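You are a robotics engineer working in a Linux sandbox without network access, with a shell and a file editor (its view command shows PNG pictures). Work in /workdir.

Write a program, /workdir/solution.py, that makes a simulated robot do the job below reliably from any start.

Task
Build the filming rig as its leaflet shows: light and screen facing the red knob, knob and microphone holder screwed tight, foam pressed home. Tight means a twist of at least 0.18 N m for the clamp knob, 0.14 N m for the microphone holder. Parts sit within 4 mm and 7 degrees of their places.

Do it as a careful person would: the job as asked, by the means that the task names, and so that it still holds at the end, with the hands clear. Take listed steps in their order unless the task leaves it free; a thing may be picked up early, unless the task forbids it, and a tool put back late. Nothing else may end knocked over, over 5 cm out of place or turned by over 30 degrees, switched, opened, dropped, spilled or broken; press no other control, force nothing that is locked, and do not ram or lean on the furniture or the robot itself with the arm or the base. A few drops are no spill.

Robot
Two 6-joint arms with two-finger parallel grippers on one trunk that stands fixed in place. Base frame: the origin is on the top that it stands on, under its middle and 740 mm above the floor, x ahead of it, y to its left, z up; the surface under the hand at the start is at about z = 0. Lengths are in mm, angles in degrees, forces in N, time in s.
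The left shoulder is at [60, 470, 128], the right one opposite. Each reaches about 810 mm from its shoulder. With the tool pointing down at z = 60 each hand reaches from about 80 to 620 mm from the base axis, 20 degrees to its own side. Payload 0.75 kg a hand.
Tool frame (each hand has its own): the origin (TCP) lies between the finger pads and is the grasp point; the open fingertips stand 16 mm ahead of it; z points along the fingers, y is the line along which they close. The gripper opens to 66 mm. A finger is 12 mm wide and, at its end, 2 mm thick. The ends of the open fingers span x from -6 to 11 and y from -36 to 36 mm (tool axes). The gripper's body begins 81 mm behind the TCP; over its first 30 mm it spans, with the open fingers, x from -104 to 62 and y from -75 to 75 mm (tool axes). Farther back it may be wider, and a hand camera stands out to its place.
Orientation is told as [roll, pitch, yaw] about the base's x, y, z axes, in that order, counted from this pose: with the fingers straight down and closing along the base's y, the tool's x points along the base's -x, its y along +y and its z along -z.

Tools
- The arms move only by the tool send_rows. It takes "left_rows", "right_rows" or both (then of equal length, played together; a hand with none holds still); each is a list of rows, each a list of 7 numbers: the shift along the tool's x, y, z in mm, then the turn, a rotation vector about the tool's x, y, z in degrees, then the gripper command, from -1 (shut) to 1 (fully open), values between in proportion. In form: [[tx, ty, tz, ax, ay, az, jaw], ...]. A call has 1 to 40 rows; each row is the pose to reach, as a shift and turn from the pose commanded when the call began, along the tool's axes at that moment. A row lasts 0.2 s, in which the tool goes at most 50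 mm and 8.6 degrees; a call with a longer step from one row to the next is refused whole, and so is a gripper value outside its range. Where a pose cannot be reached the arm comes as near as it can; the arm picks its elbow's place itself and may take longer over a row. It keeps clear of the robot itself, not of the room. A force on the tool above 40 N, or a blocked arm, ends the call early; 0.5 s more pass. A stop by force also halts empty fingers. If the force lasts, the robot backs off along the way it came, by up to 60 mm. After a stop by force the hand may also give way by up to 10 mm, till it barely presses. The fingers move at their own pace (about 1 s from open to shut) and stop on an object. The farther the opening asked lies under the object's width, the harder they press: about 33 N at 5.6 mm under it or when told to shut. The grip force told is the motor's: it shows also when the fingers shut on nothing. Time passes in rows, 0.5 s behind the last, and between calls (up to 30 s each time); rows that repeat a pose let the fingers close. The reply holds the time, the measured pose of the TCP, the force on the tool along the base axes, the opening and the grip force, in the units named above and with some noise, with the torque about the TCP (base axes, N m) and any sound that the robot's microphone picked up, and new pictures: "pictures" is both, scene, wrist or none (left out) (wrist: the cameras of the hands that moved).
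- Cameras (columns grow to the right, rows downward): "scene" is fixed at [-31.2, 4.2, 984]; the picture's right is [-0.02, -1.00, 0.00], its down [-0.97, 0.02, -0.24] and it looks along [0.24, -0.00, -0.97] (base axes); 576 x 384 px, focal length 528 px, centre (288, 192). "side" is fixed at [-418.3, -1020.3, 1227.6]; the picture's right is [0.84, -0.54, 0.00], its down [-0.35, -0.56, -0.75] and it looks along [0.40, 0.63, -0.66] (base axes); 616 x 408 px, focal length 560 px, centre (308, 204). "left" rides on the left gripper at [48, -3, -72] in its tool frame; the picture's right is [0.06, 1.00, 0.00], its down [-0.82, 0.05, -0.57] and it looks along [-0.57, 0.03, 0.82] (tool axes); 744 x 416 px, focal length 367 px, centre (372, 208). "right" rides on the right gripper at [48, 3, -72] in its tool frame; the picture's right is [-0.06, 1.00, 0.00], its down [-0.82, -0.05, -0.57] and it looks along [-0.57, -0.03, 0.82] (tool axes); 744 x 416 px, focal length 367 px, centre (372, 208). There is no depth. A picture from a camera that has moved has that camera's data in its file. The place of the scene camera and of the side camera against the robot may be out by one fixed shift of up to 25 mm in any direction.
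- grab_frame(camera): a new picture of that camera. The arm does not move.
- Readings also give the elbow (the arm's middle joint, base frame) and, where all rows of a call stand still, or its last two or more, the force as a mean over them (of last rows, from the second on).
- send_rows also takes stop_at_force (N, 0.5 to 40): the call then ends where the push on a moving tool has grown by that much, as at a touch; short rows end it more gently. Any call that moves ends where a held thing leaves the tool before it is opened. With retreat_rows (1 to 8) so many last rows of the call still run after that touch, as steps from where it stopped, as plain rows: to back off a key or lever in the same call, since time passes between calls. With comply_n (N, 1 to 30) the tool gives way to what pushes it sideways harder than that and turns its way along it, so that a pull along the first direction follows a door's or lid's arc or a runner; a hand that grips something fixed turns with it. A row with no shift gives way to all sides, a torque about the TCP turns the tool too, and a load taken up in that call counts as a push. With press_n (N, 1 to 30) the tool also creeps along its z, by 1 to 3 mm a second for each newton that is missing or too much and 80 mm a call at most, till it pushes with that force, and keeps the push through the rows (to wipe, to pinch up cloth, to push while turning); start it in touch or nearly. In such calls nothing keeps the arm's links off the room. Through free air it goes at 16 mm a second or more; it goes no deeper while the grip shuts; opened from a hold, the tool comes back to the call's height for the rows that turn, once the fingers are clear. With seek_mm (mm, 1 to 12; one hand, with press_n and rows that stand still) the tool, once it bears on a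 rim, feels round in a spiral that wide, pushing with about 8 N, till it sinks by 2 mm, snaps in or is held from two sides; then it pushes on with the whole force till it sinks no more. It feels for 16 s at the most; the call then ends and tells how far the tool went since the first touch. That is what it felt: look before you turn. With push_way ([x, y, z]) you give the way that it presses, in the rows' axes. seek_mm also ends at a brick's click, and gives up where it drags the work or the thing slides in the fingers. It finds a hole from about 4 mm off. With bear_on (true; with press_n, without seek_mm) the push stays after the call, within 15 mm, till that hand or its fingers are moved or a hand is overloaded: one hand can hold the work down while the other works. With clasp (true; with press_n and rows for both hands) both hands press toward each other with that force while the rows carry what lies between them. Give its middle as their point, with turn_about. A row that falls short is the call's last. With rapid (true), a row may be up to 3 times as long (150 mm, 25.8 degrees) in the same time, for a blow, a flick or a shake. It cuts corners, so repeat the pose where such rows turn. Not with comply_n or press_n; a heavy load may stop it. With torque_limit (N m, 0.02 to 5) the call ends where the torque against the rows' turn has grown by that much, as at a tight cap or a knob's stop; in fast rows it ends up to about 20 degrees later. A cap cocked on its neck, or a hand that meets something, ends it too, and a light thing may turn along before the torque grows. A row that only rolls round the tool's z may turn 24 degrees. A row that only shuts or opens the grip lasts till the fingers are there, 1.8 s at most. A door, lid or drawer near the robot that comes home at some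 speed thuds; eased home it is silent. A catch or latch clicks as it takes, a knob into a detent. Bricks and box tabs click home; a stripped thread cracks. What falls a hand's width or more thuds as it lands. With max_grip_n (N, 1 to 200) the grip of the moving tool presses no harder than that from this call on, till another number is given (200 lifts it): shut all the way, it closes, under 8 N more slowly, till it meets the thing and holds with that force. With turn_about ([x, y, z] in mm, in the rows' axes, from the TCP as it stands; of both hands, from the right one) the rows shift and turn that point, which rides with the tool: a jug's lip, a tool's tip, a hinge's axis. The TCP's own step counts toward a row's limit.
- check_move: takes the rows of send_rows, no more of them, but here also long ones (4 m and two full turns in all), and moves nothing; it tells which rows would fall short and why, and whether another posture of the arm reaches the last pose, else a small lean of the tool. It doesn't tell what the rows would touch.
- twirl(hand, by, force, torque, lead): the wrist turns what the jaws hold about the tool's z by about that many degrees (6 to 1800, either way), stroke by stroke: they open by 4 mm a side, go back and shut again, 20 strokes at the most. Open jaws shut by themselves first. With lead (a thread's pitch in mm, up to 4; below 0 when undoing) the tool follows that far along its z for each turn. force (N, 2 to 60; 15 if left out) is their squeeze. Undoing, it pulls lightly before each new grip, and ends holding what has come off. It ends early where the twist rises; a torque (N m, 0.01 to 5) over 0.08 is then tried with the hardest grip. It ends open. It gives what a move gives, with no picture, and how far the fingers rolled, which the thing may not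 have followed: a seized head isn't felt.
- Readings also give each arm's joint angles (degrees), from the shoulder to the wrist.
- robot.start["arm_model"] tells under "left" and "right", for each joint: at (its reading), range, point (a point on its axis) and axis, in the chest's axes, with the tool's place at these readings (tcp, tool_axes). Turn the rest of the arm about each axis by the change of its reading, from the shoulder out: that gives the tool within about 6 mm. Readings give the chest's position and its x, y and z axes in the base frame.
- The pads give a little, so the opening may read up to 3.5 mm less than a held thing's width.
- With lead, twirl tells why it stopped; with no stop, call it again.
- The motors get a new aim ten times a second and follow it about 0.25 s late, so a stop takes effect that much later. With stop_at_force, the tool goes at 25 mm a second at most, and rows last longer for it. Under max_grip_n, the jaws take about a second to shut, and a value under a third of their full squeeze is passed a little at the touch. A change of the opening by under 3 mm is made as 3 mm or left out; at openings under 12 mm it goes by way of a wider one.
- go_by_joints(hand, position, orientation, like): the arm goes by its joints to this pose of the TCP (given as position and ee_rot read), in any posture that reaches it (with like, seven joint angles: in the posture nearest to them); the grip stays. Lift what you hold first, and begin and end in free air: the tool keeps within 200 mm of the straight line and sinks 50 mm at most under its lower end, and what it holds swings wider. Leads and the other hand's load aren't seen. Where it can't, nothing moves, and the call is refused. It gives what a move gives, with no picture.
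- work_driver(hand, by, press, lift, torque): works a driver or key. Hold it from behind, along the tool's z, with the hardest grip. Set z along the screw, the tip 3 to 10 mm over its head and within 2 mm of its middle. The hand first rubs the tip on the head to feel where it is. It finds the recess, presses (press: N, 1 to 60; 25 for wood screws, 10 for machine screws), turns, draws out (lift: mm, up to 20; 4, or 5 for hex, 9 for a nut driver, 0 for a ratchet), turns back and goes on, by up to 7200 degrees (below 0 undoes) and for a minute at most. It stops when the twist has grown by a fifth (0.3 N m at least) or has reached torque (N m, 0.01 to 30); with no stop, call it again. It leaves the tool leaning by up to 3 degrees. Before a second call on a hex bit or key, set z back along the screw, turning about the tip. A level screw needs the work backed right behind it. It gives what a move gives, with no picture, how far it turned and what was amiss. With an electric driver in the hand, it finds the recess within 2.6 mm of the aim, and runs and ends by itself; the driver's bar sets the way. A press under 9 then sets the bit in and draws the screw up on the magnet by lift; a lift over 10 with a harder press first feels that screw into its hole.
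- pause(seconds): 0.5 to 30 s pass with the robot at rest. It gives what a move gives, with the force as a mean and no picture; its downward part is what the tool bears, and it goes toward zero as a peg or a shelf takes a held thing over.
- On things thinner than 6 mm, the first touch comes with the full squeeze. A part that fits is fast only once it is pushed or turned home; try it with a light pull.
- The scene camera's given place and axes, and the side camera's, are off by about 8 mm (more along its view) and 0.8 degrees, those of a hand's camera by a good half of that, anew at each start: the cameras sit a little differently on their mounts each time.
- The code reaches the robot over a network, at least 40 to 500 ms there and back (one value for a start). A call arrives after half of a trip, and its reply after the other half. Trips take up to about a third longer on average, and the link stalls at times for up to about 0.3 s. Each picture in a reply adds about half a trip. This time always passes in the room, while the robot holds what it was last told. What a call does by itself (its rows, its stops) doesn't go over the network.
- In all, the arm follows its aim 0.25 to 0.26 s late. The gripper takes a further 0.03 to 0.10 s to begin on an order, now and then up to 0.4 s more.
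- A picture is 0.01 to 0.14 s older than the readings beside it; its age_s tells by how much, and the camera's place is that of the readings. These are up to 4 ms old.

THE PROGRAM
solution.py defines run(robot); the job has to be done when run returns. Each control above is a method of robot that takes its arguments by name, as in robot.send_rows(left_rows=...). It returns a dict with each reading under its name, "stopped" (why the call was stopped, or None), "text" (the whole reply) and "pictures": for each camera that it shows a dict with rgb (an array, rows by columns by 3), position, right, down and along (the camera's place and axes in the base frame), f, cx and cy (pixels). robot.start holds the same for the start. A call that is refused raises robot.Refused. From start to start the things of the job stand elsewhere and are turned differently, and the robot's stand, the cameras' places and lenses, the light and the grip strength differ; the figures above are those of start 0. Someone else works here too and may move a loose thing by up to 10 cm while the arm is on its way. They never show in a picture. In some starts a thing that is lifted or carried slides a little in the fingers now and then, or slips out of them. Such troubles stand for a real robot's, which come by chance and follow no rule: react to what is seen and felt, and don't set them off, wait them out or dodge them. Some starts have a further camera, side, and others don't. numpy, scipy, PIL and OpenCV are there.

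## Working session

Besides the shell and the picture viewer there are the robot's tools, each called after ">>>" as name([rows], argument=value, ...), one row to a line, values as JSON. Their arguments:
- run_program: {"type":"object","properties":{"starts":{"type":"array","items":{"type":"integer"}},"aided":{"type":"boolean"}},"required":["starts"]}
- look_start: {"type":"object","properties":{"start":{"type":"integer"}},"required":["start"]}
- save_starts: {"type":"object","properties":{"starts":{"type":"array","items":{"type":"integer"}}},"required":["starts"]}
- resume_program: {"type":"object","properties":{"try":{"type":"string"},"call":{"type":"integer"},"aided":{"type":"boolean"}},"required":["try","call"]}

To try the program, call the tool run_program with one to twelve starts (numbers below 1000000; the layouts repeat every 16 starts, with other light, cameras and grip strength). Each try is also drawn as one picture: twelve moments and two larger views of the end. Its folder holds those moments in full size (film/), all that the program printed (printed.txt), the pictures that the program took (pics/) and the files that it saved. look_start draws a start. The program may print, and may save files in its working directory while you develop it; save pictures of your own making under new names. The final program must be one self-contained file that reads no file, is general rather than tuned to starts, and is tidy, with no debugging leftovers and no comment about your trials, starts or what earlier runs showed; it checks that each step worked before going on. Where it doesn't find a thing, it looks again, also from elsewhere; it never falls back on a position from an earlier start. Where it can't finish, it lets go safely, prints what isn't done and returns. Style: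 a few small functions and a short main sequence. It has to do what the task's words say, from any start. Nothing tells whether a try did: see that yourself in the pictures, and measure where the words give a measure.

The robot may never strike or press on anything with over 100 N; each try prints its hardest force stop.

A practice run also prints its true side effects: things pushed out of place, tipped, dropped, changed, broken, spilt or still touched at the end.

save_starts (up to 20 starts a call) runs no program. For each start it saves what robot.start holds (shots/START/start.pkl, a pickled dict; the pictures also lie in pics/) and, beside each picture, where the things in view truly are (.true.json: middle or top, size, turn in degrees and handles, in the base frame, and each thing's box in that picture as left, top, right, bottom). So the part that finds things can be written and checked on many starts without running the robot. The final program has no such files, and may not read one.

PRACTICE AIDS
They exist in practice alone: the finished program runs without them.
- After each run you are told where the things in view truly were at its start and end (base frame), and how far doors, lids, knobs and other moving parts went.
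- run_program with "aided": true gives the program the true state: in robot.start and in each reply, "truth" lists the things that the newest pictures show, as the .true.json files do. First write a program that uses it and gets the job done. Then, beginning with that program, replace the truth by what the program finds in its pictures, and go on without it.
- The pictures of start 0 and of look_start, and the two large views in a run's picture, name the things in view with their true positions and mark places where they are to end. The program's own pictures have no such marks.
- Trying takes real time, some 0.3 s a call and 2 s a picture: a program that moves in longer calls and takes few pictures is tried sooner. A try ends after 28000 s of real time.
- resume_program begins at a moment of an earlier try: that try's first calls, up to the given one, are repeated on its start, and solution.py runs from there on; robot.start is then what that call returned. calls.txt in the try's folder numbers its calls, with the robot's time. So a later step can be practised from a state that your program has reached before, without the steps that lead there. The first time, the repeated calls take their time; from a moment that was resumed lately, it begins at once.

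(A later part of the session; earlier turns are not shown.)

View /workdir/view/sheet0.png

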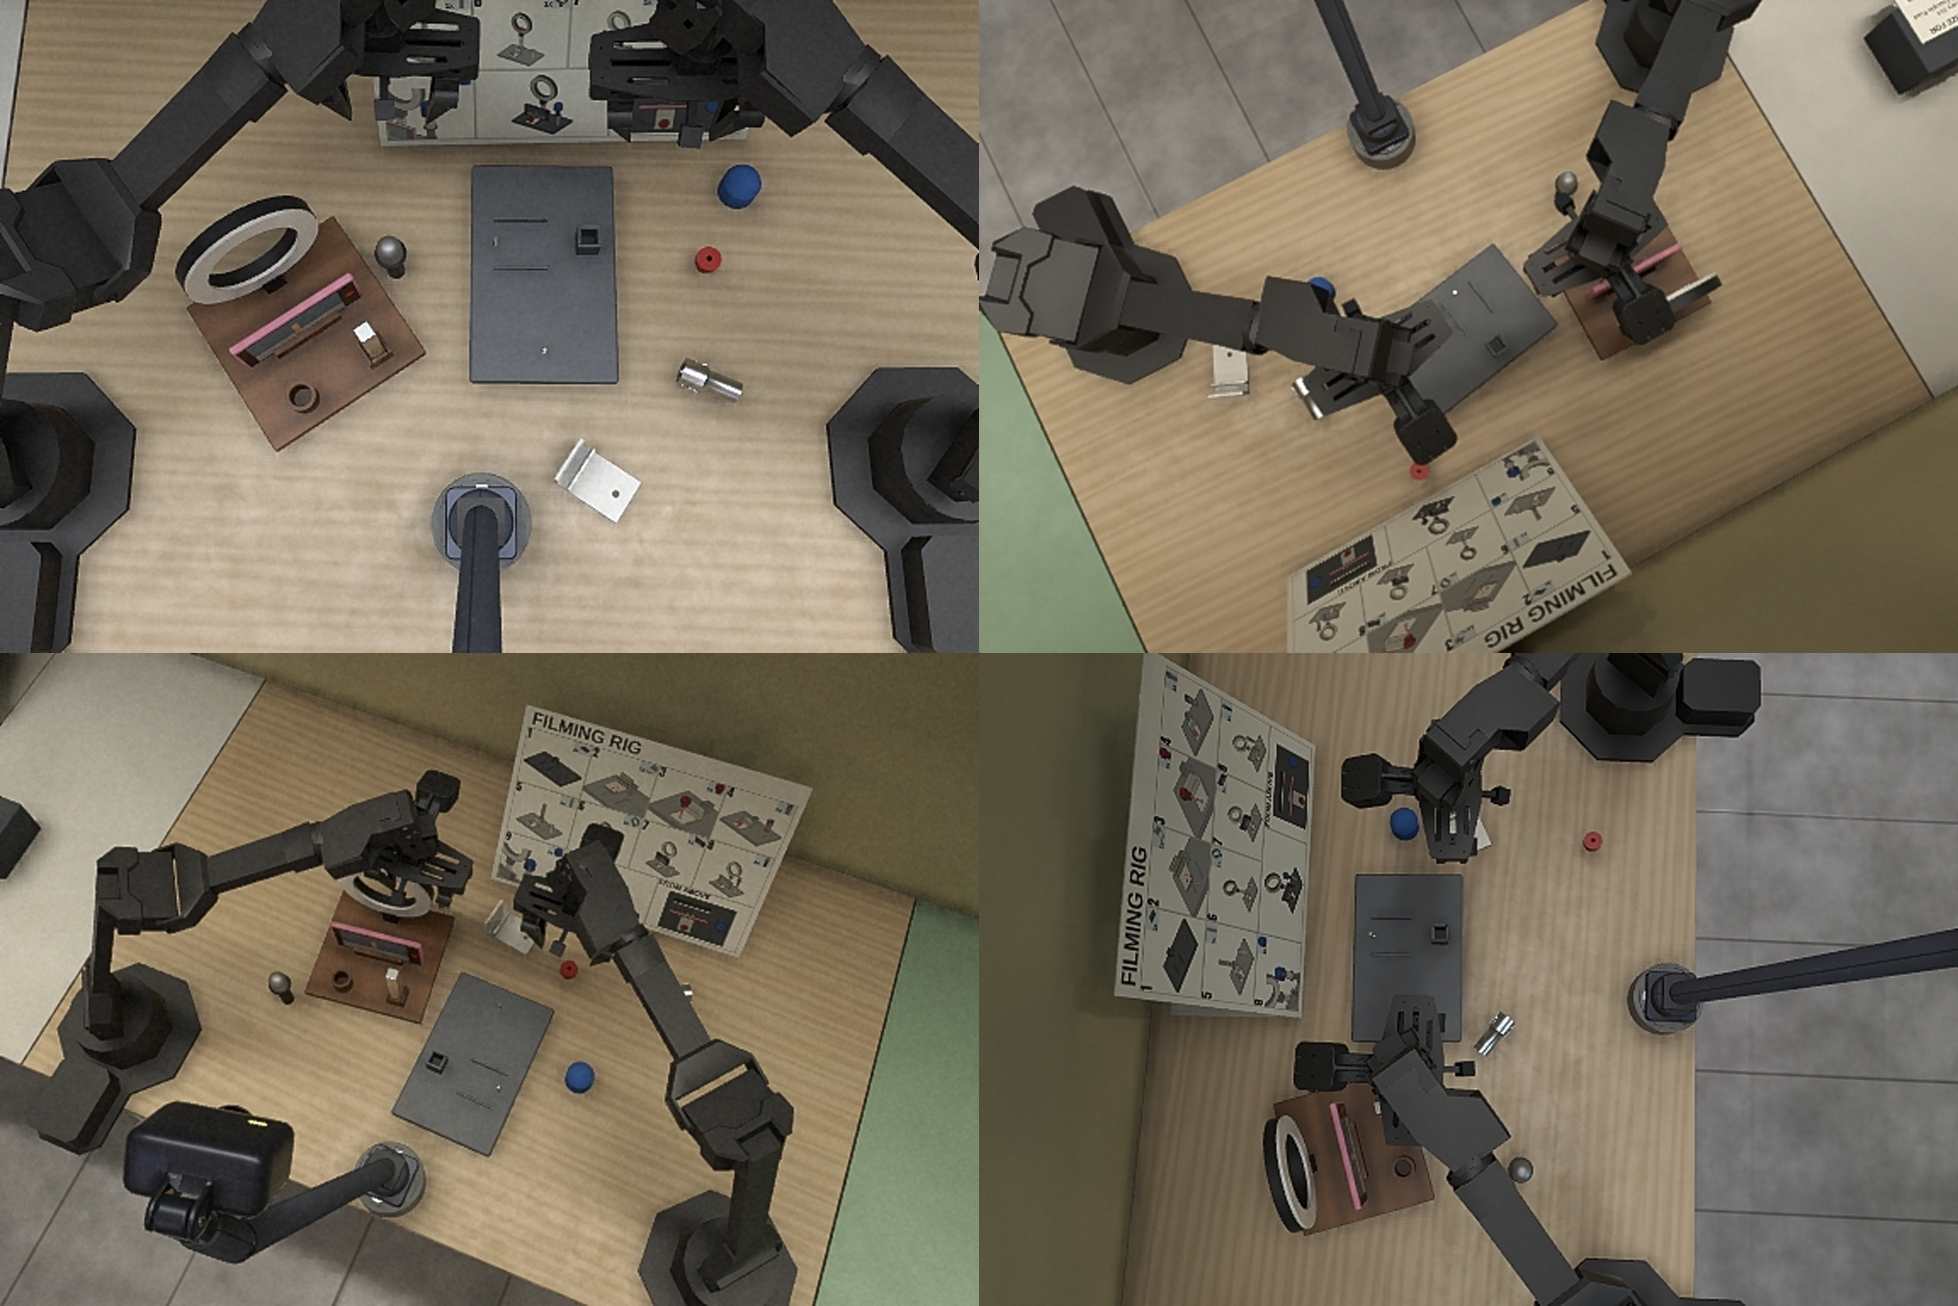

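View /workdir/view/sheet1.png

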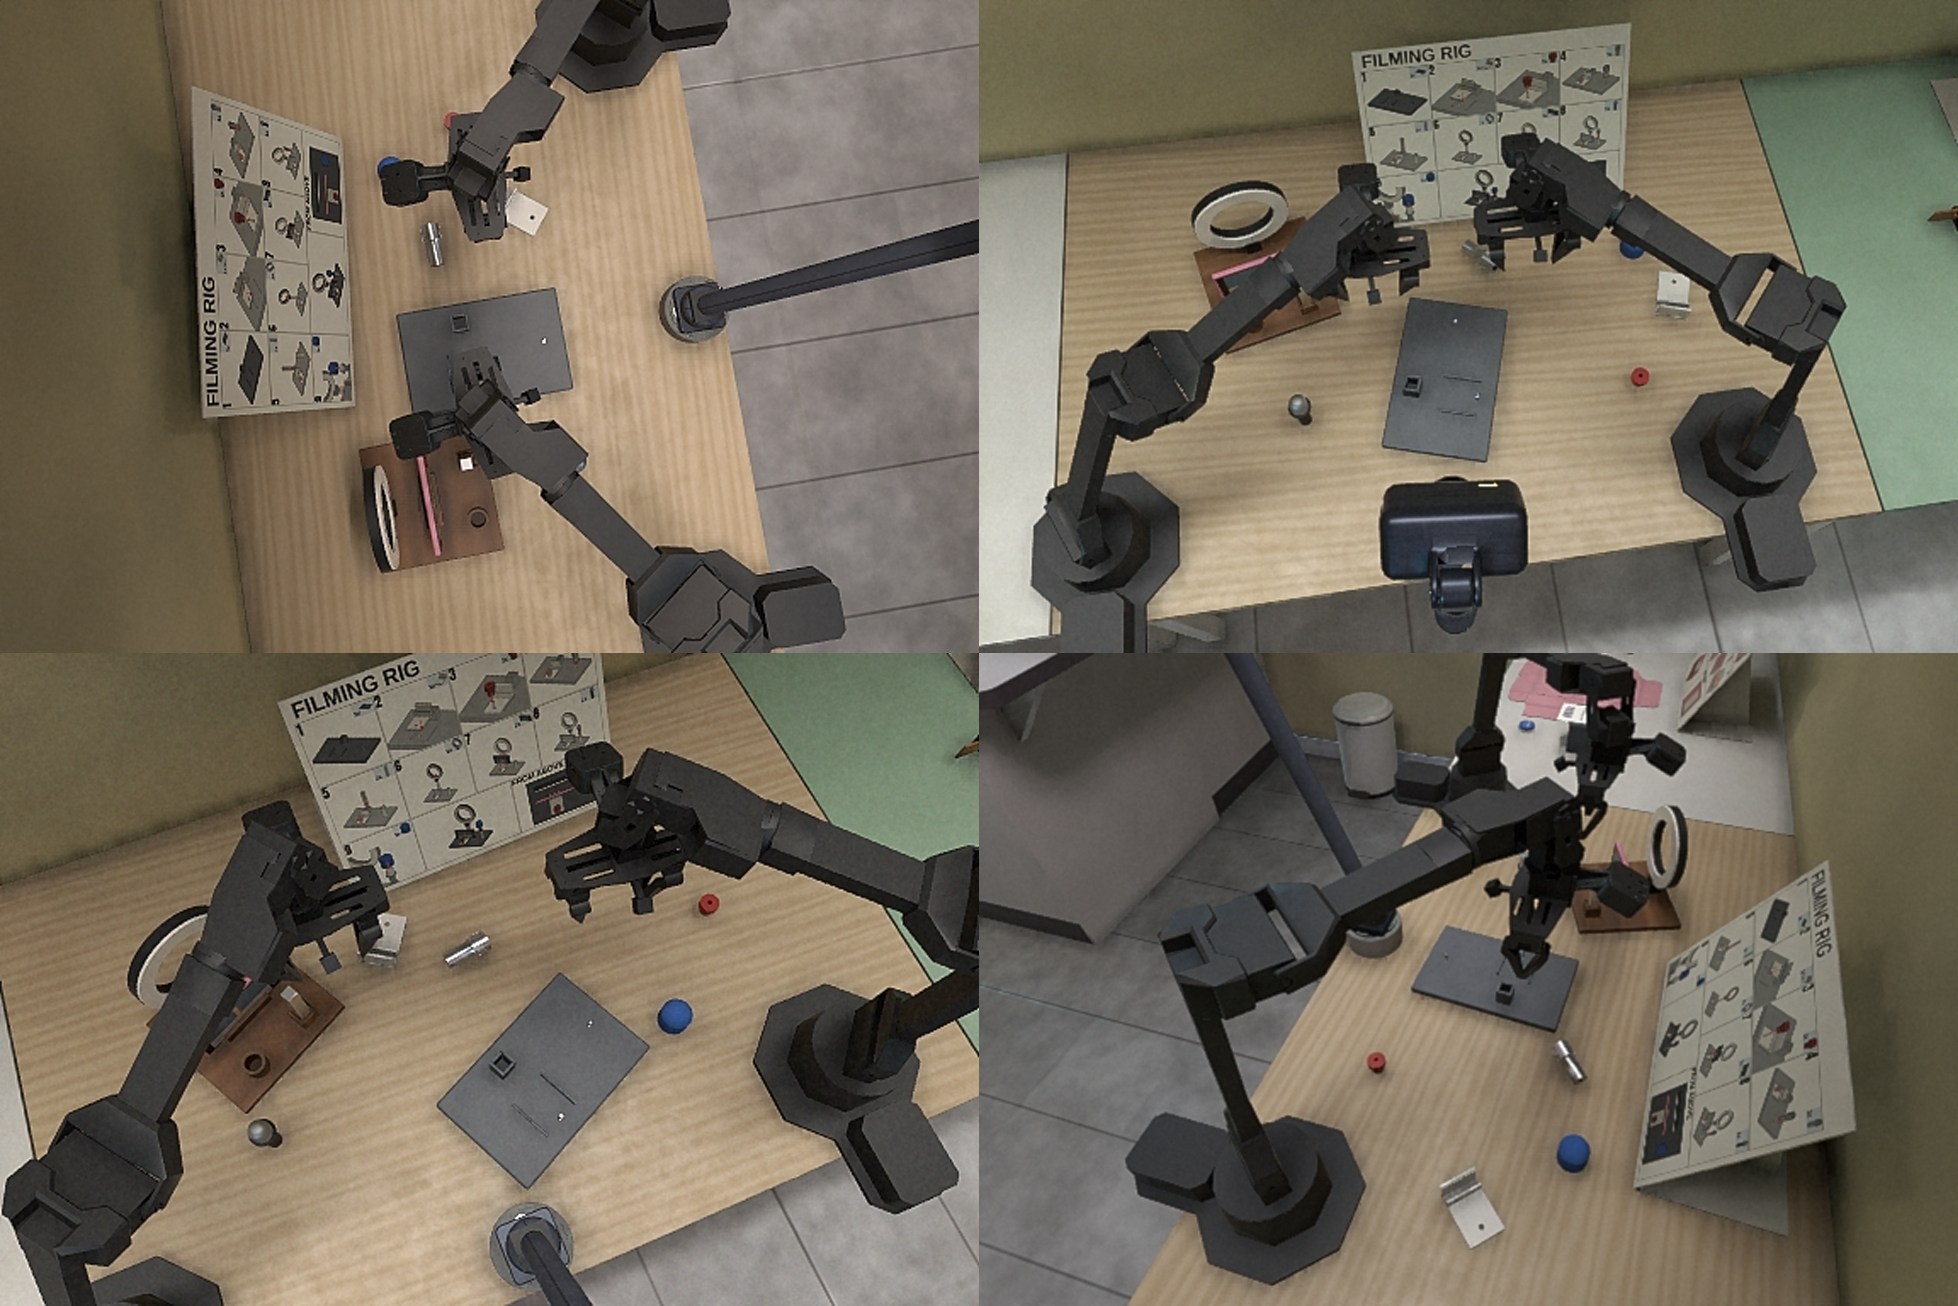

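View /workdir/view/sheet2.png

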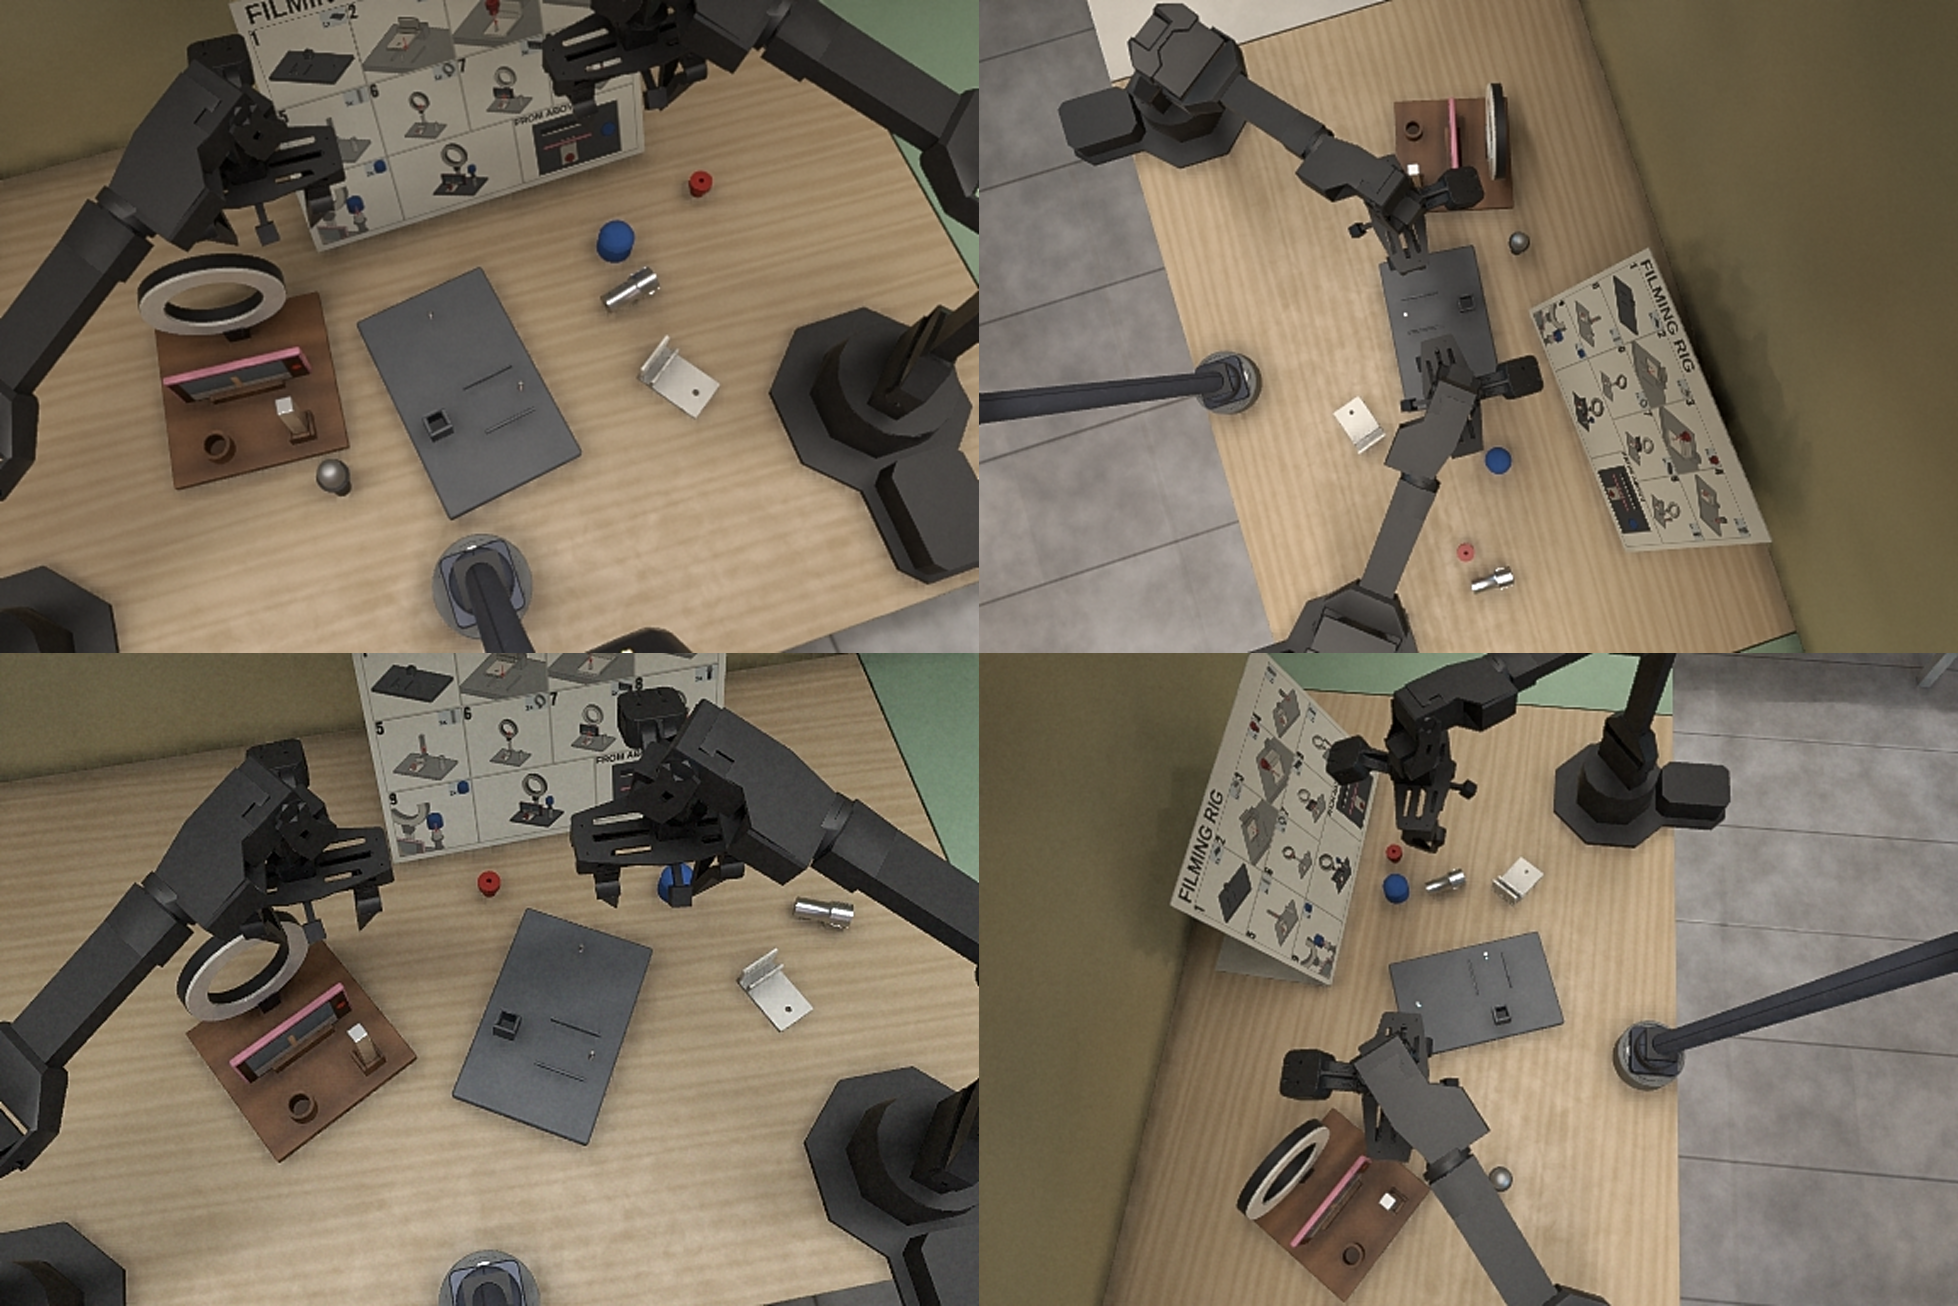

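View /workdir/view/sheet3.png

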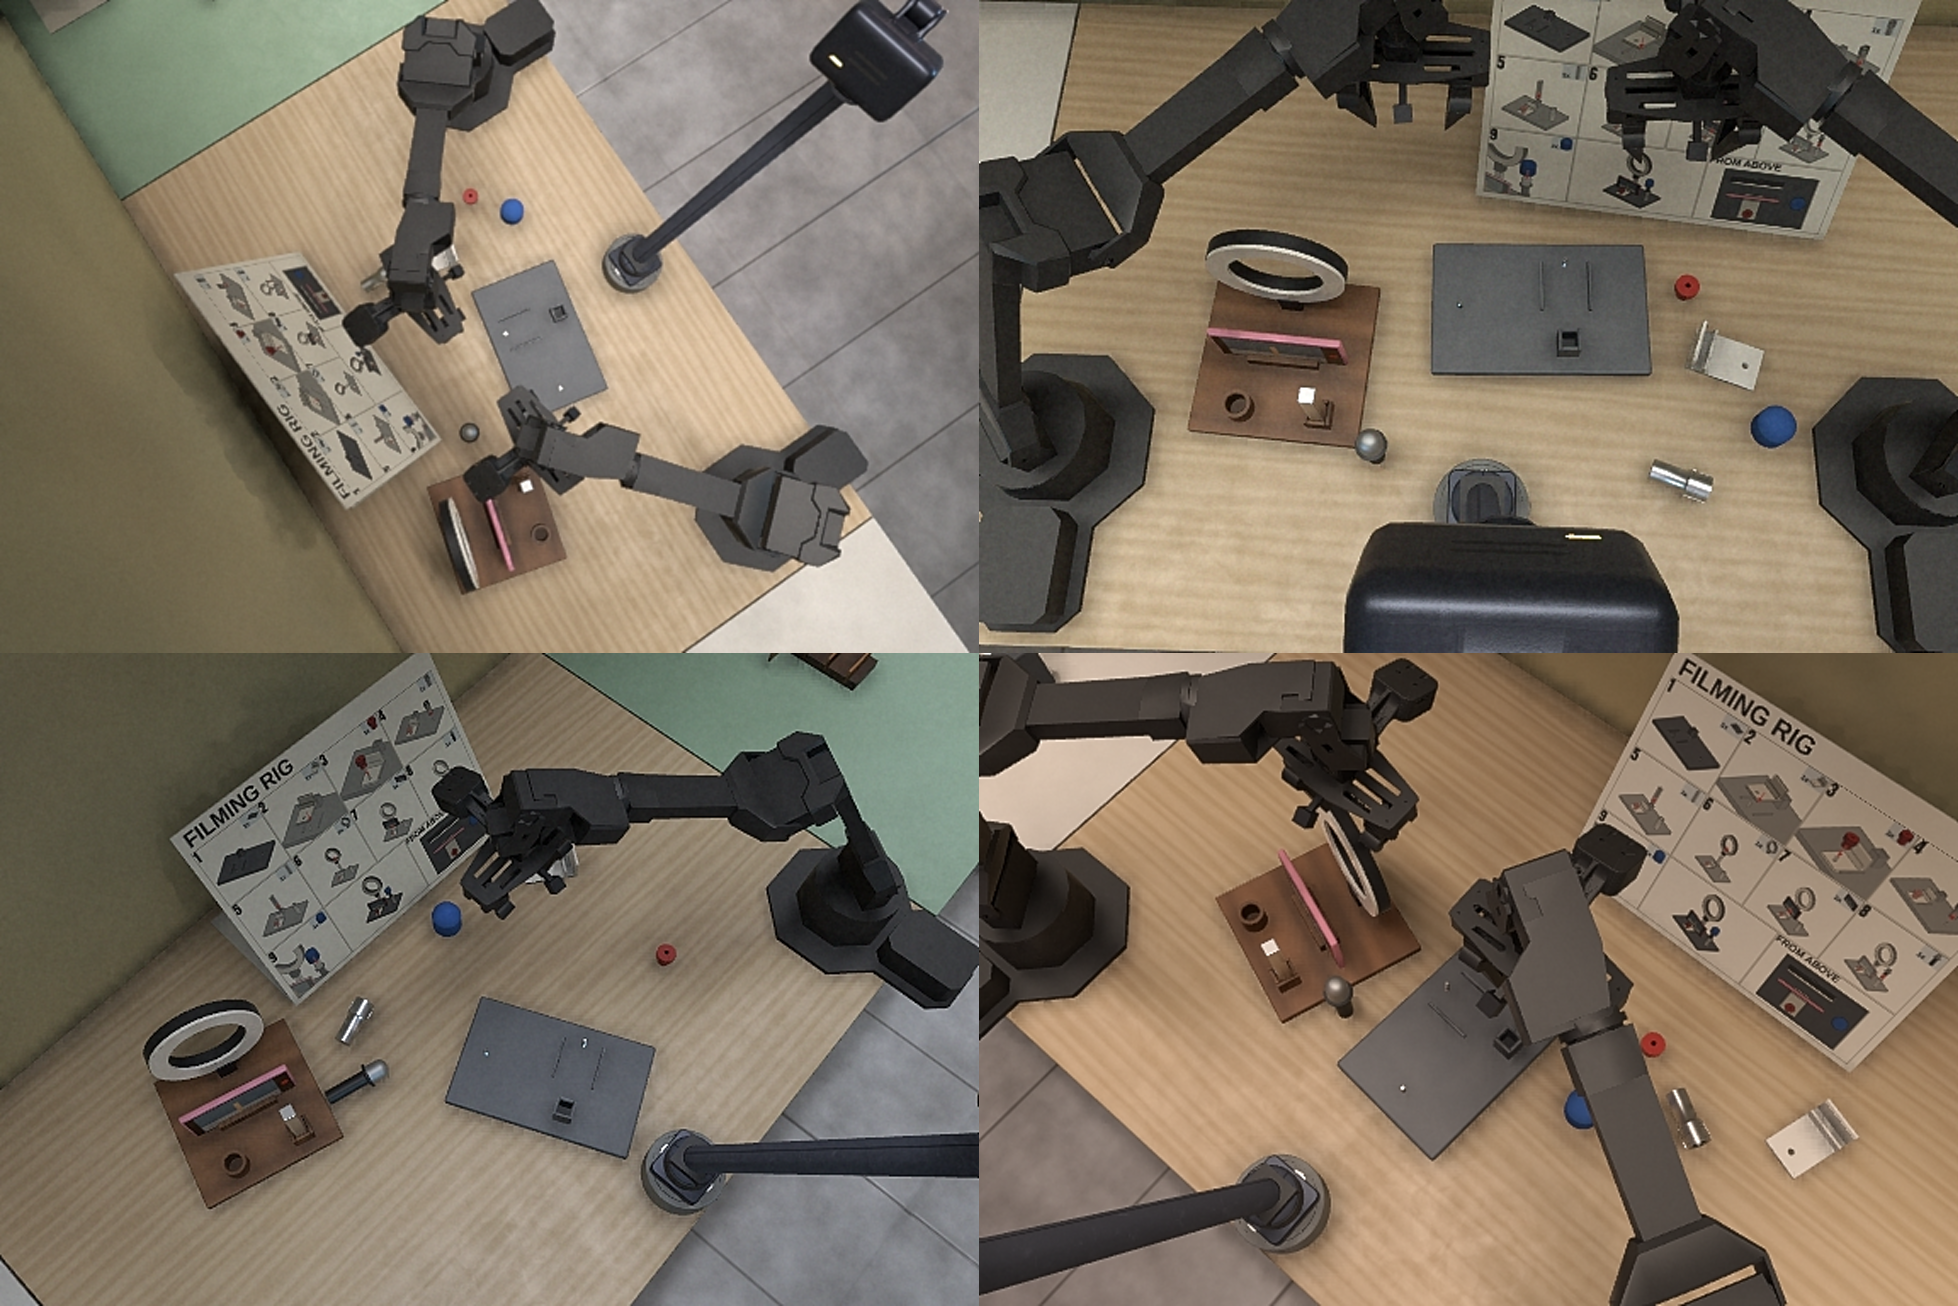

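```bash
cd /workdir; cat > dev/lib0.py <<'E'
import numpy as np, time, os, pickle
from scipy.spatial.transform import Rotation as Rot
R0=np.diag([-1.,1.,-1.])
def rpy(r): return Rot.from_euler('xyz',r,degrees=True).as_matrix()@R0
def to_rpy(R): return Rot.from_matrix(R@R0.T).as_euler('xyz',degrees=True)
class Arm:
    def __init__(s,robot,name):
        s.r=robot;s.n=name;s.last=robot.start
        s.p=np.array(robot.start[name+'_position']);s.R=rpy(robot.start[name+'_ee_rot']);s.jaw=1
    def go(s,p,R=None,jaw=None,v=40,w=7,hold=1,**kw):
        p=np.array(p,float);R=s.R if R is None else R
        if jaw is not None:s.jaw=jaw
        d=s.R.T@(p-s.p);rv=Rot.from_matrix(s.R.T@R).as_rotvec(degrees=True)
        n=int(max(1,np.ceil(np.linalg.norm(d)/v),np.ceil(np.linalg.norm(rv)/w)))
        rows=[[*(d*k/n),*(rv*k/n),s.jaw] for k in range(1,n+1)]
        rows+= [rows[-1]]*hold
        o=s.r.send_rows(**{s.n+'_rows':[[float(x) for x in r] for r in rows]},**kw)
        s.p=p;s.R=R;s.last=o
        print(s.n,'cmd',p.round(1),to_rpy(R).round(1),'got',o[s.n+'_position'],o[s.n+'_ee_rot'],'F',o[s.n+'_contact_force'],'gap',o[s.n+'_finger_gap'],o['stopped'],'t',o['t'])
        return o
E
cat > dev/e1.py <<'E'
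def run(robot):
    print(os.getcwd(),os.listdir('.'),[a for a in dir(robot) if not a.startswith('_')])
    print(robot.start.get('truth'))
    L=Arm(robot,'left');R=Arm(robot,'right')
    o=L.go([300,300,300],rpy([0,0,0]))
    print(o['text']);print(o.keys())
    R.go([330,-94,300],rpy([0,-25,0]),pictures='wrist')
    for y in (10,-94,-200):
        R.go([450,y,270],rpy([0,-20,0]),pictures='wrist')
        R.go([400,y,200],rpy([0,-20,0]),pictures='wrist')
        R.go([360,y,130],rpy([0,-20,0]),pictures='wrist')
        R.go([360,y,270],rpy([0,-20,0]))
    R.go([250,-69,200],rpy([0,30,0]),pictures='both')
    R.go([200,-69,120],rpy([0,0,0]),pictures='both')
    o=robot.grab_frame(camera='side');print(o['text'],o.keys())
    o=robot.check_move(right_rows=[[0,0,-100,0,0,0,1],[0,900,-100,0,0,0,1]]);print(o)
E
cat dev/lib0.py dev/e1.py > solution.py
```

```text
(no output)
```

>>> run_program(starts=[0], aided=true)

```text
start 0: the program ran to its end; ended at 26 s after 18 calls; force stops 0; side effects: none; picture: runs/002_start0/film.png
truly, at the start (base frame, mm): filming rig base middle [272.0, -69.0, 22.0], turned 179.0 degrees; square post middle [181.0, 113.0, 60.0], turned -56.0 degrees; ring light middle [261.0, 227.0, 104.0], turned -56.0 degrees; phone cradle middle [43.0, -121.0, 17.0], turned -34.0 degrees; phone middle [208.0, 191.0, 47.0], turned -56.0 degrees; microphone middle [277.0, 94.0, 45.0], turned -21.0 degrees; clamp knob middle [281.0, -249.0, 13.0], turned 106.0 degrees; microphone holder middle [147.0, -244.0, 14.0], turned -112.0 degrees; foam cover middle [369.0, -291.0, 21.0], turned -9.0 degrees; leaflet middle [525.0, -94.0, 133.0], turned -89.0 degrees; parts board middle [208.0, 191.0, 20.0], turned -56.0 degrees
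truly, at the end (base frame, mm): filming rig base middle [272.0, -69.0, 22.0], turned 179.0 degrees; square post middle [181.0, 113.0, 60.0], turned -56.0 degrees; ring light middle [261.0, 227.0, 104.0], turned -56.0 degrees; phone cradle middle [43.0, -121.0, 17.0], turned -34.0 degrees; phone middle [208.0, 191.0, 47.0], turned -56.0 degrees; microphone middle [277.0, 94.0, 45.0], turned -21.0 degrees; clamp knob middle [281.0, -249.0, 13.0], turned 106.0 degrees; microphone holder middle [147.0, -244.0, 14.0], turned -112.0 degrees; foam cover middle [369.0, -291.0, 21.0], turned -9.0 degrees; parts board middle [208.0, 191.0, 20.0], turned -56.0 degrees; leaflet middle [525.0, -94.0, 133.0], turned -89.0 degrees
6.1, 2.9] gap 66.1 None t 18.7
right cmd [ 360. -200.  130.] [  0. -20.   0.] got [308.7, -250.3, 137.9] [-0.3, -22.0, 0.0] F [4.5, 6.3, 1.7] gap 66.1 None t 20.1
right cmd [ 360. -200.  270.] [  0. -20.   0.] got [301.7, -251.3, 272.3] [-0.7, -21.9, 0.0] F [1.2, 0.0, -5.6] gap 66.1 None t 21.8
right cmd [250. -69. 200.] [ 0. 30.  0.] got [194.9, -122.9, 206.9] [0.2, 27.0, -0.2] F [-5.6, -8.9, -4.1] gap 66.1 None t 24.1
right cmd [200. -69. 120.] [0. 0. 0.] got [149.0, -119.3, 118.7] [-1.0, -2.3, 0.1] F [2.1, 9.5, 1.2] gap 66.1 None t 26.0
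taken dict_keys(['stopped', 'text', 'taken', 'truth', 'pictures'])
{'stopped': None, 'text': 'right hand would fall short: row 2 (row 2: the arm is stretched; short by 726.0 mm and 0.0 degrees; no clear posture reaches the last pose from here)', 'right hand would fall short': 'row 2 (row 2: the arm is stretched; short by 726.0 mm and 0.0 degrees; no clear posture reaches the last pose from here)', 'truth': [{'name': 'filming rig base', 'centre': [272.0, -69.0, 22.0], 'size': [250.0, 160.0, 44.0], 'yaw': 179.0, 'tilt': 0, 'foot_top_z': [0.0, 44.0]}, {'name': 'square post', 'centre': [181.0, 113.0, 60.0], 'size': [16.0, 16.0, 95.0], 'yaw': -56.0, 'tilt': 0, 'foot_top_z': [12.0, 107.0]}, {'name': 'ring light', 'centre': [261.0, 227.0, 104.0], 'size': [146.0, 24.0, 171.0], 'yaw': -56.0, 'tilt': 0, 'foot_top_z': [18.0, 189.0]}, {'name': 'phone cradle', 'centre': [43.0, -121.0, 17.0], 'size': [50.0, 79.0, 34.0], 'yaw': -34.0, 'tilt': 0, 'foot_top_z': [0.0, 34.0]}, {'name': 'phone', 'centre': [208.0, 191.0, 47.0], 'size': [144.0, 9.0, 70.0], 'yaw': -56.0, 'tilt': 0, 'foot_top_z': [12.0, 82.0]}, {'name': 'microphone', 'centre': [277.0, 94.0, 45.0], 'size': [34.0, 34.0, 89.0], 'yaw': -21.0, 'tilt': 0, 'foot_top_z': [0.0, 89.0]}, {'name': 'clamp knob', 'centre': [281.0, -249.0, 13.0], 'size': [27.0, 27.0, 26.0], 'yaw': 106.0, 'tilt': 0, 'foot_top_z': [0.0, 26.0]}, {'name': 'microphone holder', 'centre': [147.0, -244.0, 14.0], 'size': [29.0, 29.0, 64.0], 'yaw': -112.0, 'tilt': 86, 'foot_top_z': [-2.0, 30.0]}, {'name': 'foam cover', 'centre': [369.0, -291.0, 21.0], 'size': [42.0, 42.0, 42.0], 'yaw': -9.0, 'tilt': 0, 'foot_top_z': [0.0, 42.0]}, {'name': 'parts board', 'centre': [208.0, 191.0, 20.0], 'size': [190.0, 190.0, 40.0], 'yaw': -56.0, 'tilt': 0, 'foot_top_z': [0.0, 40.0]}, {'name':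 'leaflet', 'centre': [525.0, -94.0, 133.0], 'size': [420.0, 193.0, 265.0], 'yaw': -89.0, 'tilt': 0, 'foot_top_z': [0.0, 265.0]}], 'pictures': {}}
```

```bash
cd /workdir; ls -R runs/002_start0 | head -60; cut -c1-400 runs/002_start0/printed.txt; cut -c1-200 runs/002_start0/calls.txt
```

```text
runs/002_start0:
calls.txt
film
film.png
pics
printed.txt
solution.py

runs/002_start0/film:
00_0s.png
01_5s.png
02_5s.png
03_11s.png
04_11s.png
05_17s.png
06_17s.png
07_24s.png
08_24s.png
09_26s.png
10_26s.png
11_26s.png

runs/002_start0/pics:
000_left.json
000_left.png
000_right.json
000_right.png
000_scene.json
000_scene.png
000_side.json
000_side.png
002_right.json
002_right.png
003_right.json
003_right.png
005_right.json
005_right.png
006_right.json
006_right.png
008_right.json
008_right.png
010_right.json
010_right.png
011_right.json
011_right.png
013_right.json
013_right.png
015_right.json
015_right.png
016_right.json
016_right.png
018_right.json
018_right.png
018_scene.json
018_scene.png
019_right.json
019_right.png
019_scene.json
019_scene.png
020_side.json
/workdir/runs/002_start0 ['.link', 'solution.py', 'printed.txt', 'pics'] ['Refused', 'start']
[{'name': 'filming rig base', 'centre': [272.0, -69.0, 22.0], 'size': [250.0, 160.0, 44.0], 'yaw': 179.0, 'tilt': 0, 'foot_top_z': [0.0, 44.0]}, {'name': 'square post', 'centre': [181.0, 113.0, 60.0], 'size': [16.0, 16.0, 95.0], 'yaw': -56.0, 'tilt': 0, 'foot_top_z': [12.0, 107.0]}, {'name': 'ring light', 'centre': [261.0, 227.0, 104.0], 'size': [146.0, 24.0, 171.0], 'yaw': -56.0, 'tilt': 0, 'foot
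left cmd [300. 300. 300.] [0. 0. 0.] got [302.6, 297.9, 297.2] [-0.1, 0.4, 0.1] F [6.8, -6.4, 4.9] gap 66.1 None t 2.2
t: 2.2
left_position: [302.6, 297.9, 297.2]
left_ee_rot: [-0.1, 0.4, 0.1]
left_contact_force: [6.8, -6.4, 4.9]
left_torque: [-0.08, -0.19, 0.03]
left_finger_gap: 66.1
left_grip_force: 0.1
left_joint angles: [35.1, -10.3, 0.0, 88.1, 0.4, 102.5, 35.2]
left_elbow: [63.9, 467.1, 434.0]
right_position: [315.2, -160.6, 274.6]
right_ee_rot: [-0.6, 0.7, 0.1]
right_contact_force: [0.1, 1.9, 1.4]
right_torque: [-0.03, -0.04, -0.04]
right_finger_gap: 66.1
right_grip_force: 0.1
right_joint angles: [50.4, 9.9, 0.0, 68.4, 0.2, 102.6, 50.3]
right_elbow: [129.9, -385.0, 413.0]
left joints allow a turn about the tool's z of: [210.0, -140.0]
chest position: [0.0, -0.1, 128.0]
chest axes: [[1.0, 0.0, 0.0], [0.0, 1.0, 0.0], [0.0, 0.0, 1.0]]
dict_keys(['stopped', 'text', 't', 'left_position', 'left_ee_rot', 'left_contact_force', 'left_torque', 'left_finger_gap', 'left_grip_force', 'left_joint angles', 'left_elbow', 'right_position', 'right_ee_rot', 'right_contact_force', 'right_torque', 'right_finger_gap', 'right_grip_force', 'right_joint angles', 'right_elbow', "left joints allow a turn about the tool's z of", 'chest position', 'ches
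right cmd [330. -94. 300.] [  0. -25.   0.] got [327.6, -97.3, 302.5] [-0.1, -24.8, 0.0] F [-5.0, -10.0, -5.3] gap 66.1 None t 3.8
right cmd [450.  10. 270.] [  0. -20.   0.] got [389.9, -39.1, 286.9] [0.1, -22.7, 0.0] F [-1.9, -3.0, 0.2] gap 66.1 None t 5.1
right cmd [400.  10. 200.] [  0. -20.   0.] got [345.9, -38.7, 198.3] [-1.4, -21.5, 0.6] F [7.2, 13.4, 4.0] gap 66.1 None t 6.7
right cmd [360.  10. 130.] [  0. -20.   0.] got [307.6, -40.2, 128.4] [-1.4, -21.7, 0.6] F [4.5, 12.7, 1.0] gap 66.1 None t 8.1
right cmd [360.  10. 270.] [  0. -20.   0.] got [300.6, -41.9, 280.9] [0.3, -22.5, -0.1] F [-4.3, -12.6, -7.5] gap 66.1 None t 9.8
right cmd [450. -94. 270.] [  0. -20.   0.] got [392.0, -141.5, 275.4] [-1.0, -21.7, 0.3] F [6.1, 8.9, 4.4] gap 66.1 None t 11.3
right cmd [400. -94. 200.] [  0. -20.   0.] got [344.6, -143.6, 204.6] [-0.9, -21.7, 0.2] F [4.5, 8.1, 3.3] gap 66.1 None t 12.7
right cmd [360. -94. 130.] [  0. -20.   0.] got [308.0, -144.3, 134.6] [-0.9, -22.0, 0.2] F [3.8, 7.3, 0.2] gap 66.1 None t 14.1
right cmd [360. -94. 270.] [  0. -20.   0.] got [302.3, -143.8, 272.3] [-1.1, -22.1, 0.2] F [0.5, -1.1, -6.1] gap 66.1 None t 15.7
right cmd [ 450. -200.  270.] [  0. -20.   0.] got [393.4, -249.2, 278.1] [-0.4, -21.6, 0.0] F [4.9, 5.5, 3.6] gap 66.1 None t 17.3
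right cmd [ 400. -200.  200.] [  0. -20.   0.] got [345.9, -250.3, 207.3] [-0.3, -21.7, 0.0] F [5.7, 6.1, 2.9] gap 66.1 None t 18.7
right cmd [ 360. -200.  130.] [  0. -20.   0.] got [308.7, -250.3, 137.9] [-0.3, -22.0, 0.0] F [4.5, 6.3, 1.7] gap 66.1 None t 20.1
right cmd [ 360. -200.  270.] [  0. -20.   0.] got [301.7, -251.3, 272.3] [-0.7, -21.9, 0.0] F [1.2, 0.0, -5.6] gap 66.1 None t 21.8
right cmd [250. -69. 200.] [ 0. 30.  0.] got [194.9, -122.9, 206.9] [0.2, 27.0, -0.2] F [-5.6, -8.9, -4.1] gap 66.1 None t 24.1
right cmd [200. -69. 120.] [0. 0. 0.] got [149.0, -119.3, 118.7] [-1.0, -2.3, 0.1] F [2.1, 9.5, 1.2] gap 66.1 None t 26.0
taken dict_keys(['stopped', 'text', 'taken', 'truth', 'pictures'])
{'stopped': None, 'text': 'right hand would fall short: row 2 (row 2: the arm is stretched; short by 726.0 mm and 0.0 degrees; no clear posture reaches the last pose from here)', 'right hand would fall short': 'row 2 (row 2: the arm is stretched; short by 726.0 mm and 0.0 degrees; no clear posture reaches the last pose from here)', 'truth': [{'name': 'filming rig base', 'centre': [272.0, -69.0, 22
1 2.2 s send_rows
2 3.8 s send_rows
3 5.1 s send_rows
4 6.7 s send_rows
5 8.1 s send_rows
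6 9.8 s send_rows
7 11.3 s send_rows
8 12.7 s send_rows
9 14.1 s send_rows
10 15.7 s send_rows
11 17.3 s send_rows
12 18.7 s send_rows
13 20.1 s send_rows
14 21.8 s send_rows
15 24.1 s send_rows
16 26.0 s send_rows
17 26.1 s grab_frame
18 26.2 s check_move
```

View /workdir/runs/002_start0/film.png

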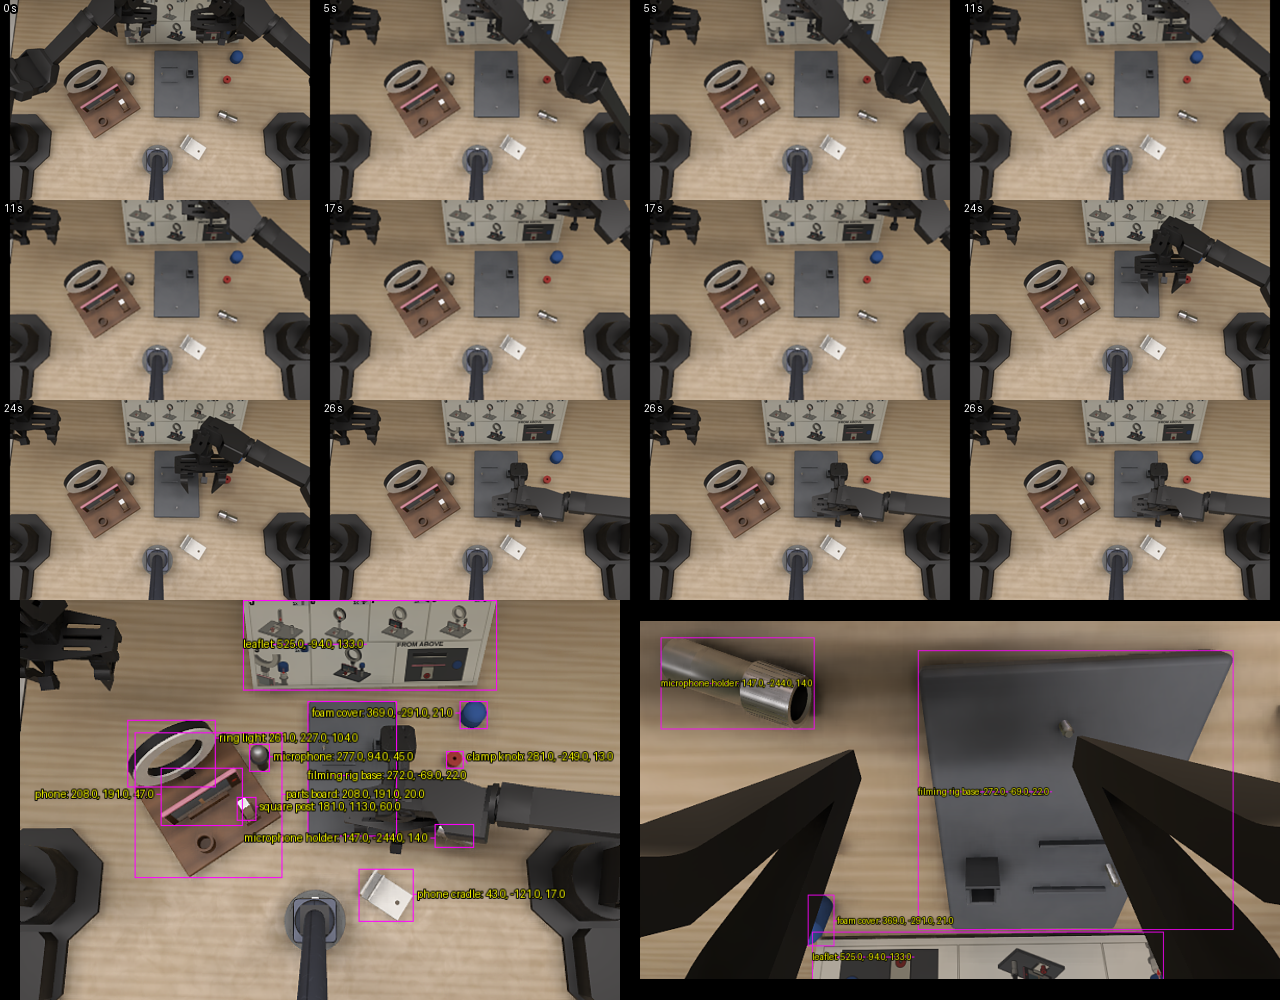

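```bash
cd /workdir; cat > dev/mont.py <<'E'
import sys,cv2,numpy as np
# usage: mont.py out cols scale rot files...
out,cols,scale,rot=sys.argv[1],int(sys.argv[2]),float(sys.argv[3]),int(sys.argv[4])
ims=[]
for f in sys.argv[5:]:
    crop=None
    if '@' in f:
        f,c=f.split('@');crop=[int(x) for x in c.split(',')]
    im=cv2.imread(f)
    if crop: im=im[crop[1]:crop[3],crop[0]:crop[2]]
    if rot: im=im[::-1,::-1]
    im=cv2.resize(im,None,fx=scale,fy=scale,interpolation=cv2.INTER_CUBIC if scale>1 else cv2.INTER_AREA)
    cv2.putText(im,'/'.join(f.split('/')[-1:])[:-4],(3,14),0,0.5,(0,255,255),1)
    ims.append(im)
h=max(i.shape[0] for i in ims);w=max(i.shape[1] for i in ims)
ims=[np.pad(i,((0,h-i.shape[0]),(0,w-i.shape[1]),(0,0))) for i in ims]
while len(ims)%cols: ims.append(ims[0]*0)
cv2.imwrite('/workdir/view/'+out+'.png',np.vstack([np.hstack(ims[i:i+cols]) for i in range(0,len(ims),cols)]))
E
cd runs/002_start0/pics; python3 /workdir/dev/mont.py m 2 1.3 1 002_right.png 003_right.png 005_right.png 008_right.png 010_right.png 013_right.png
```

```text
(no output)
```

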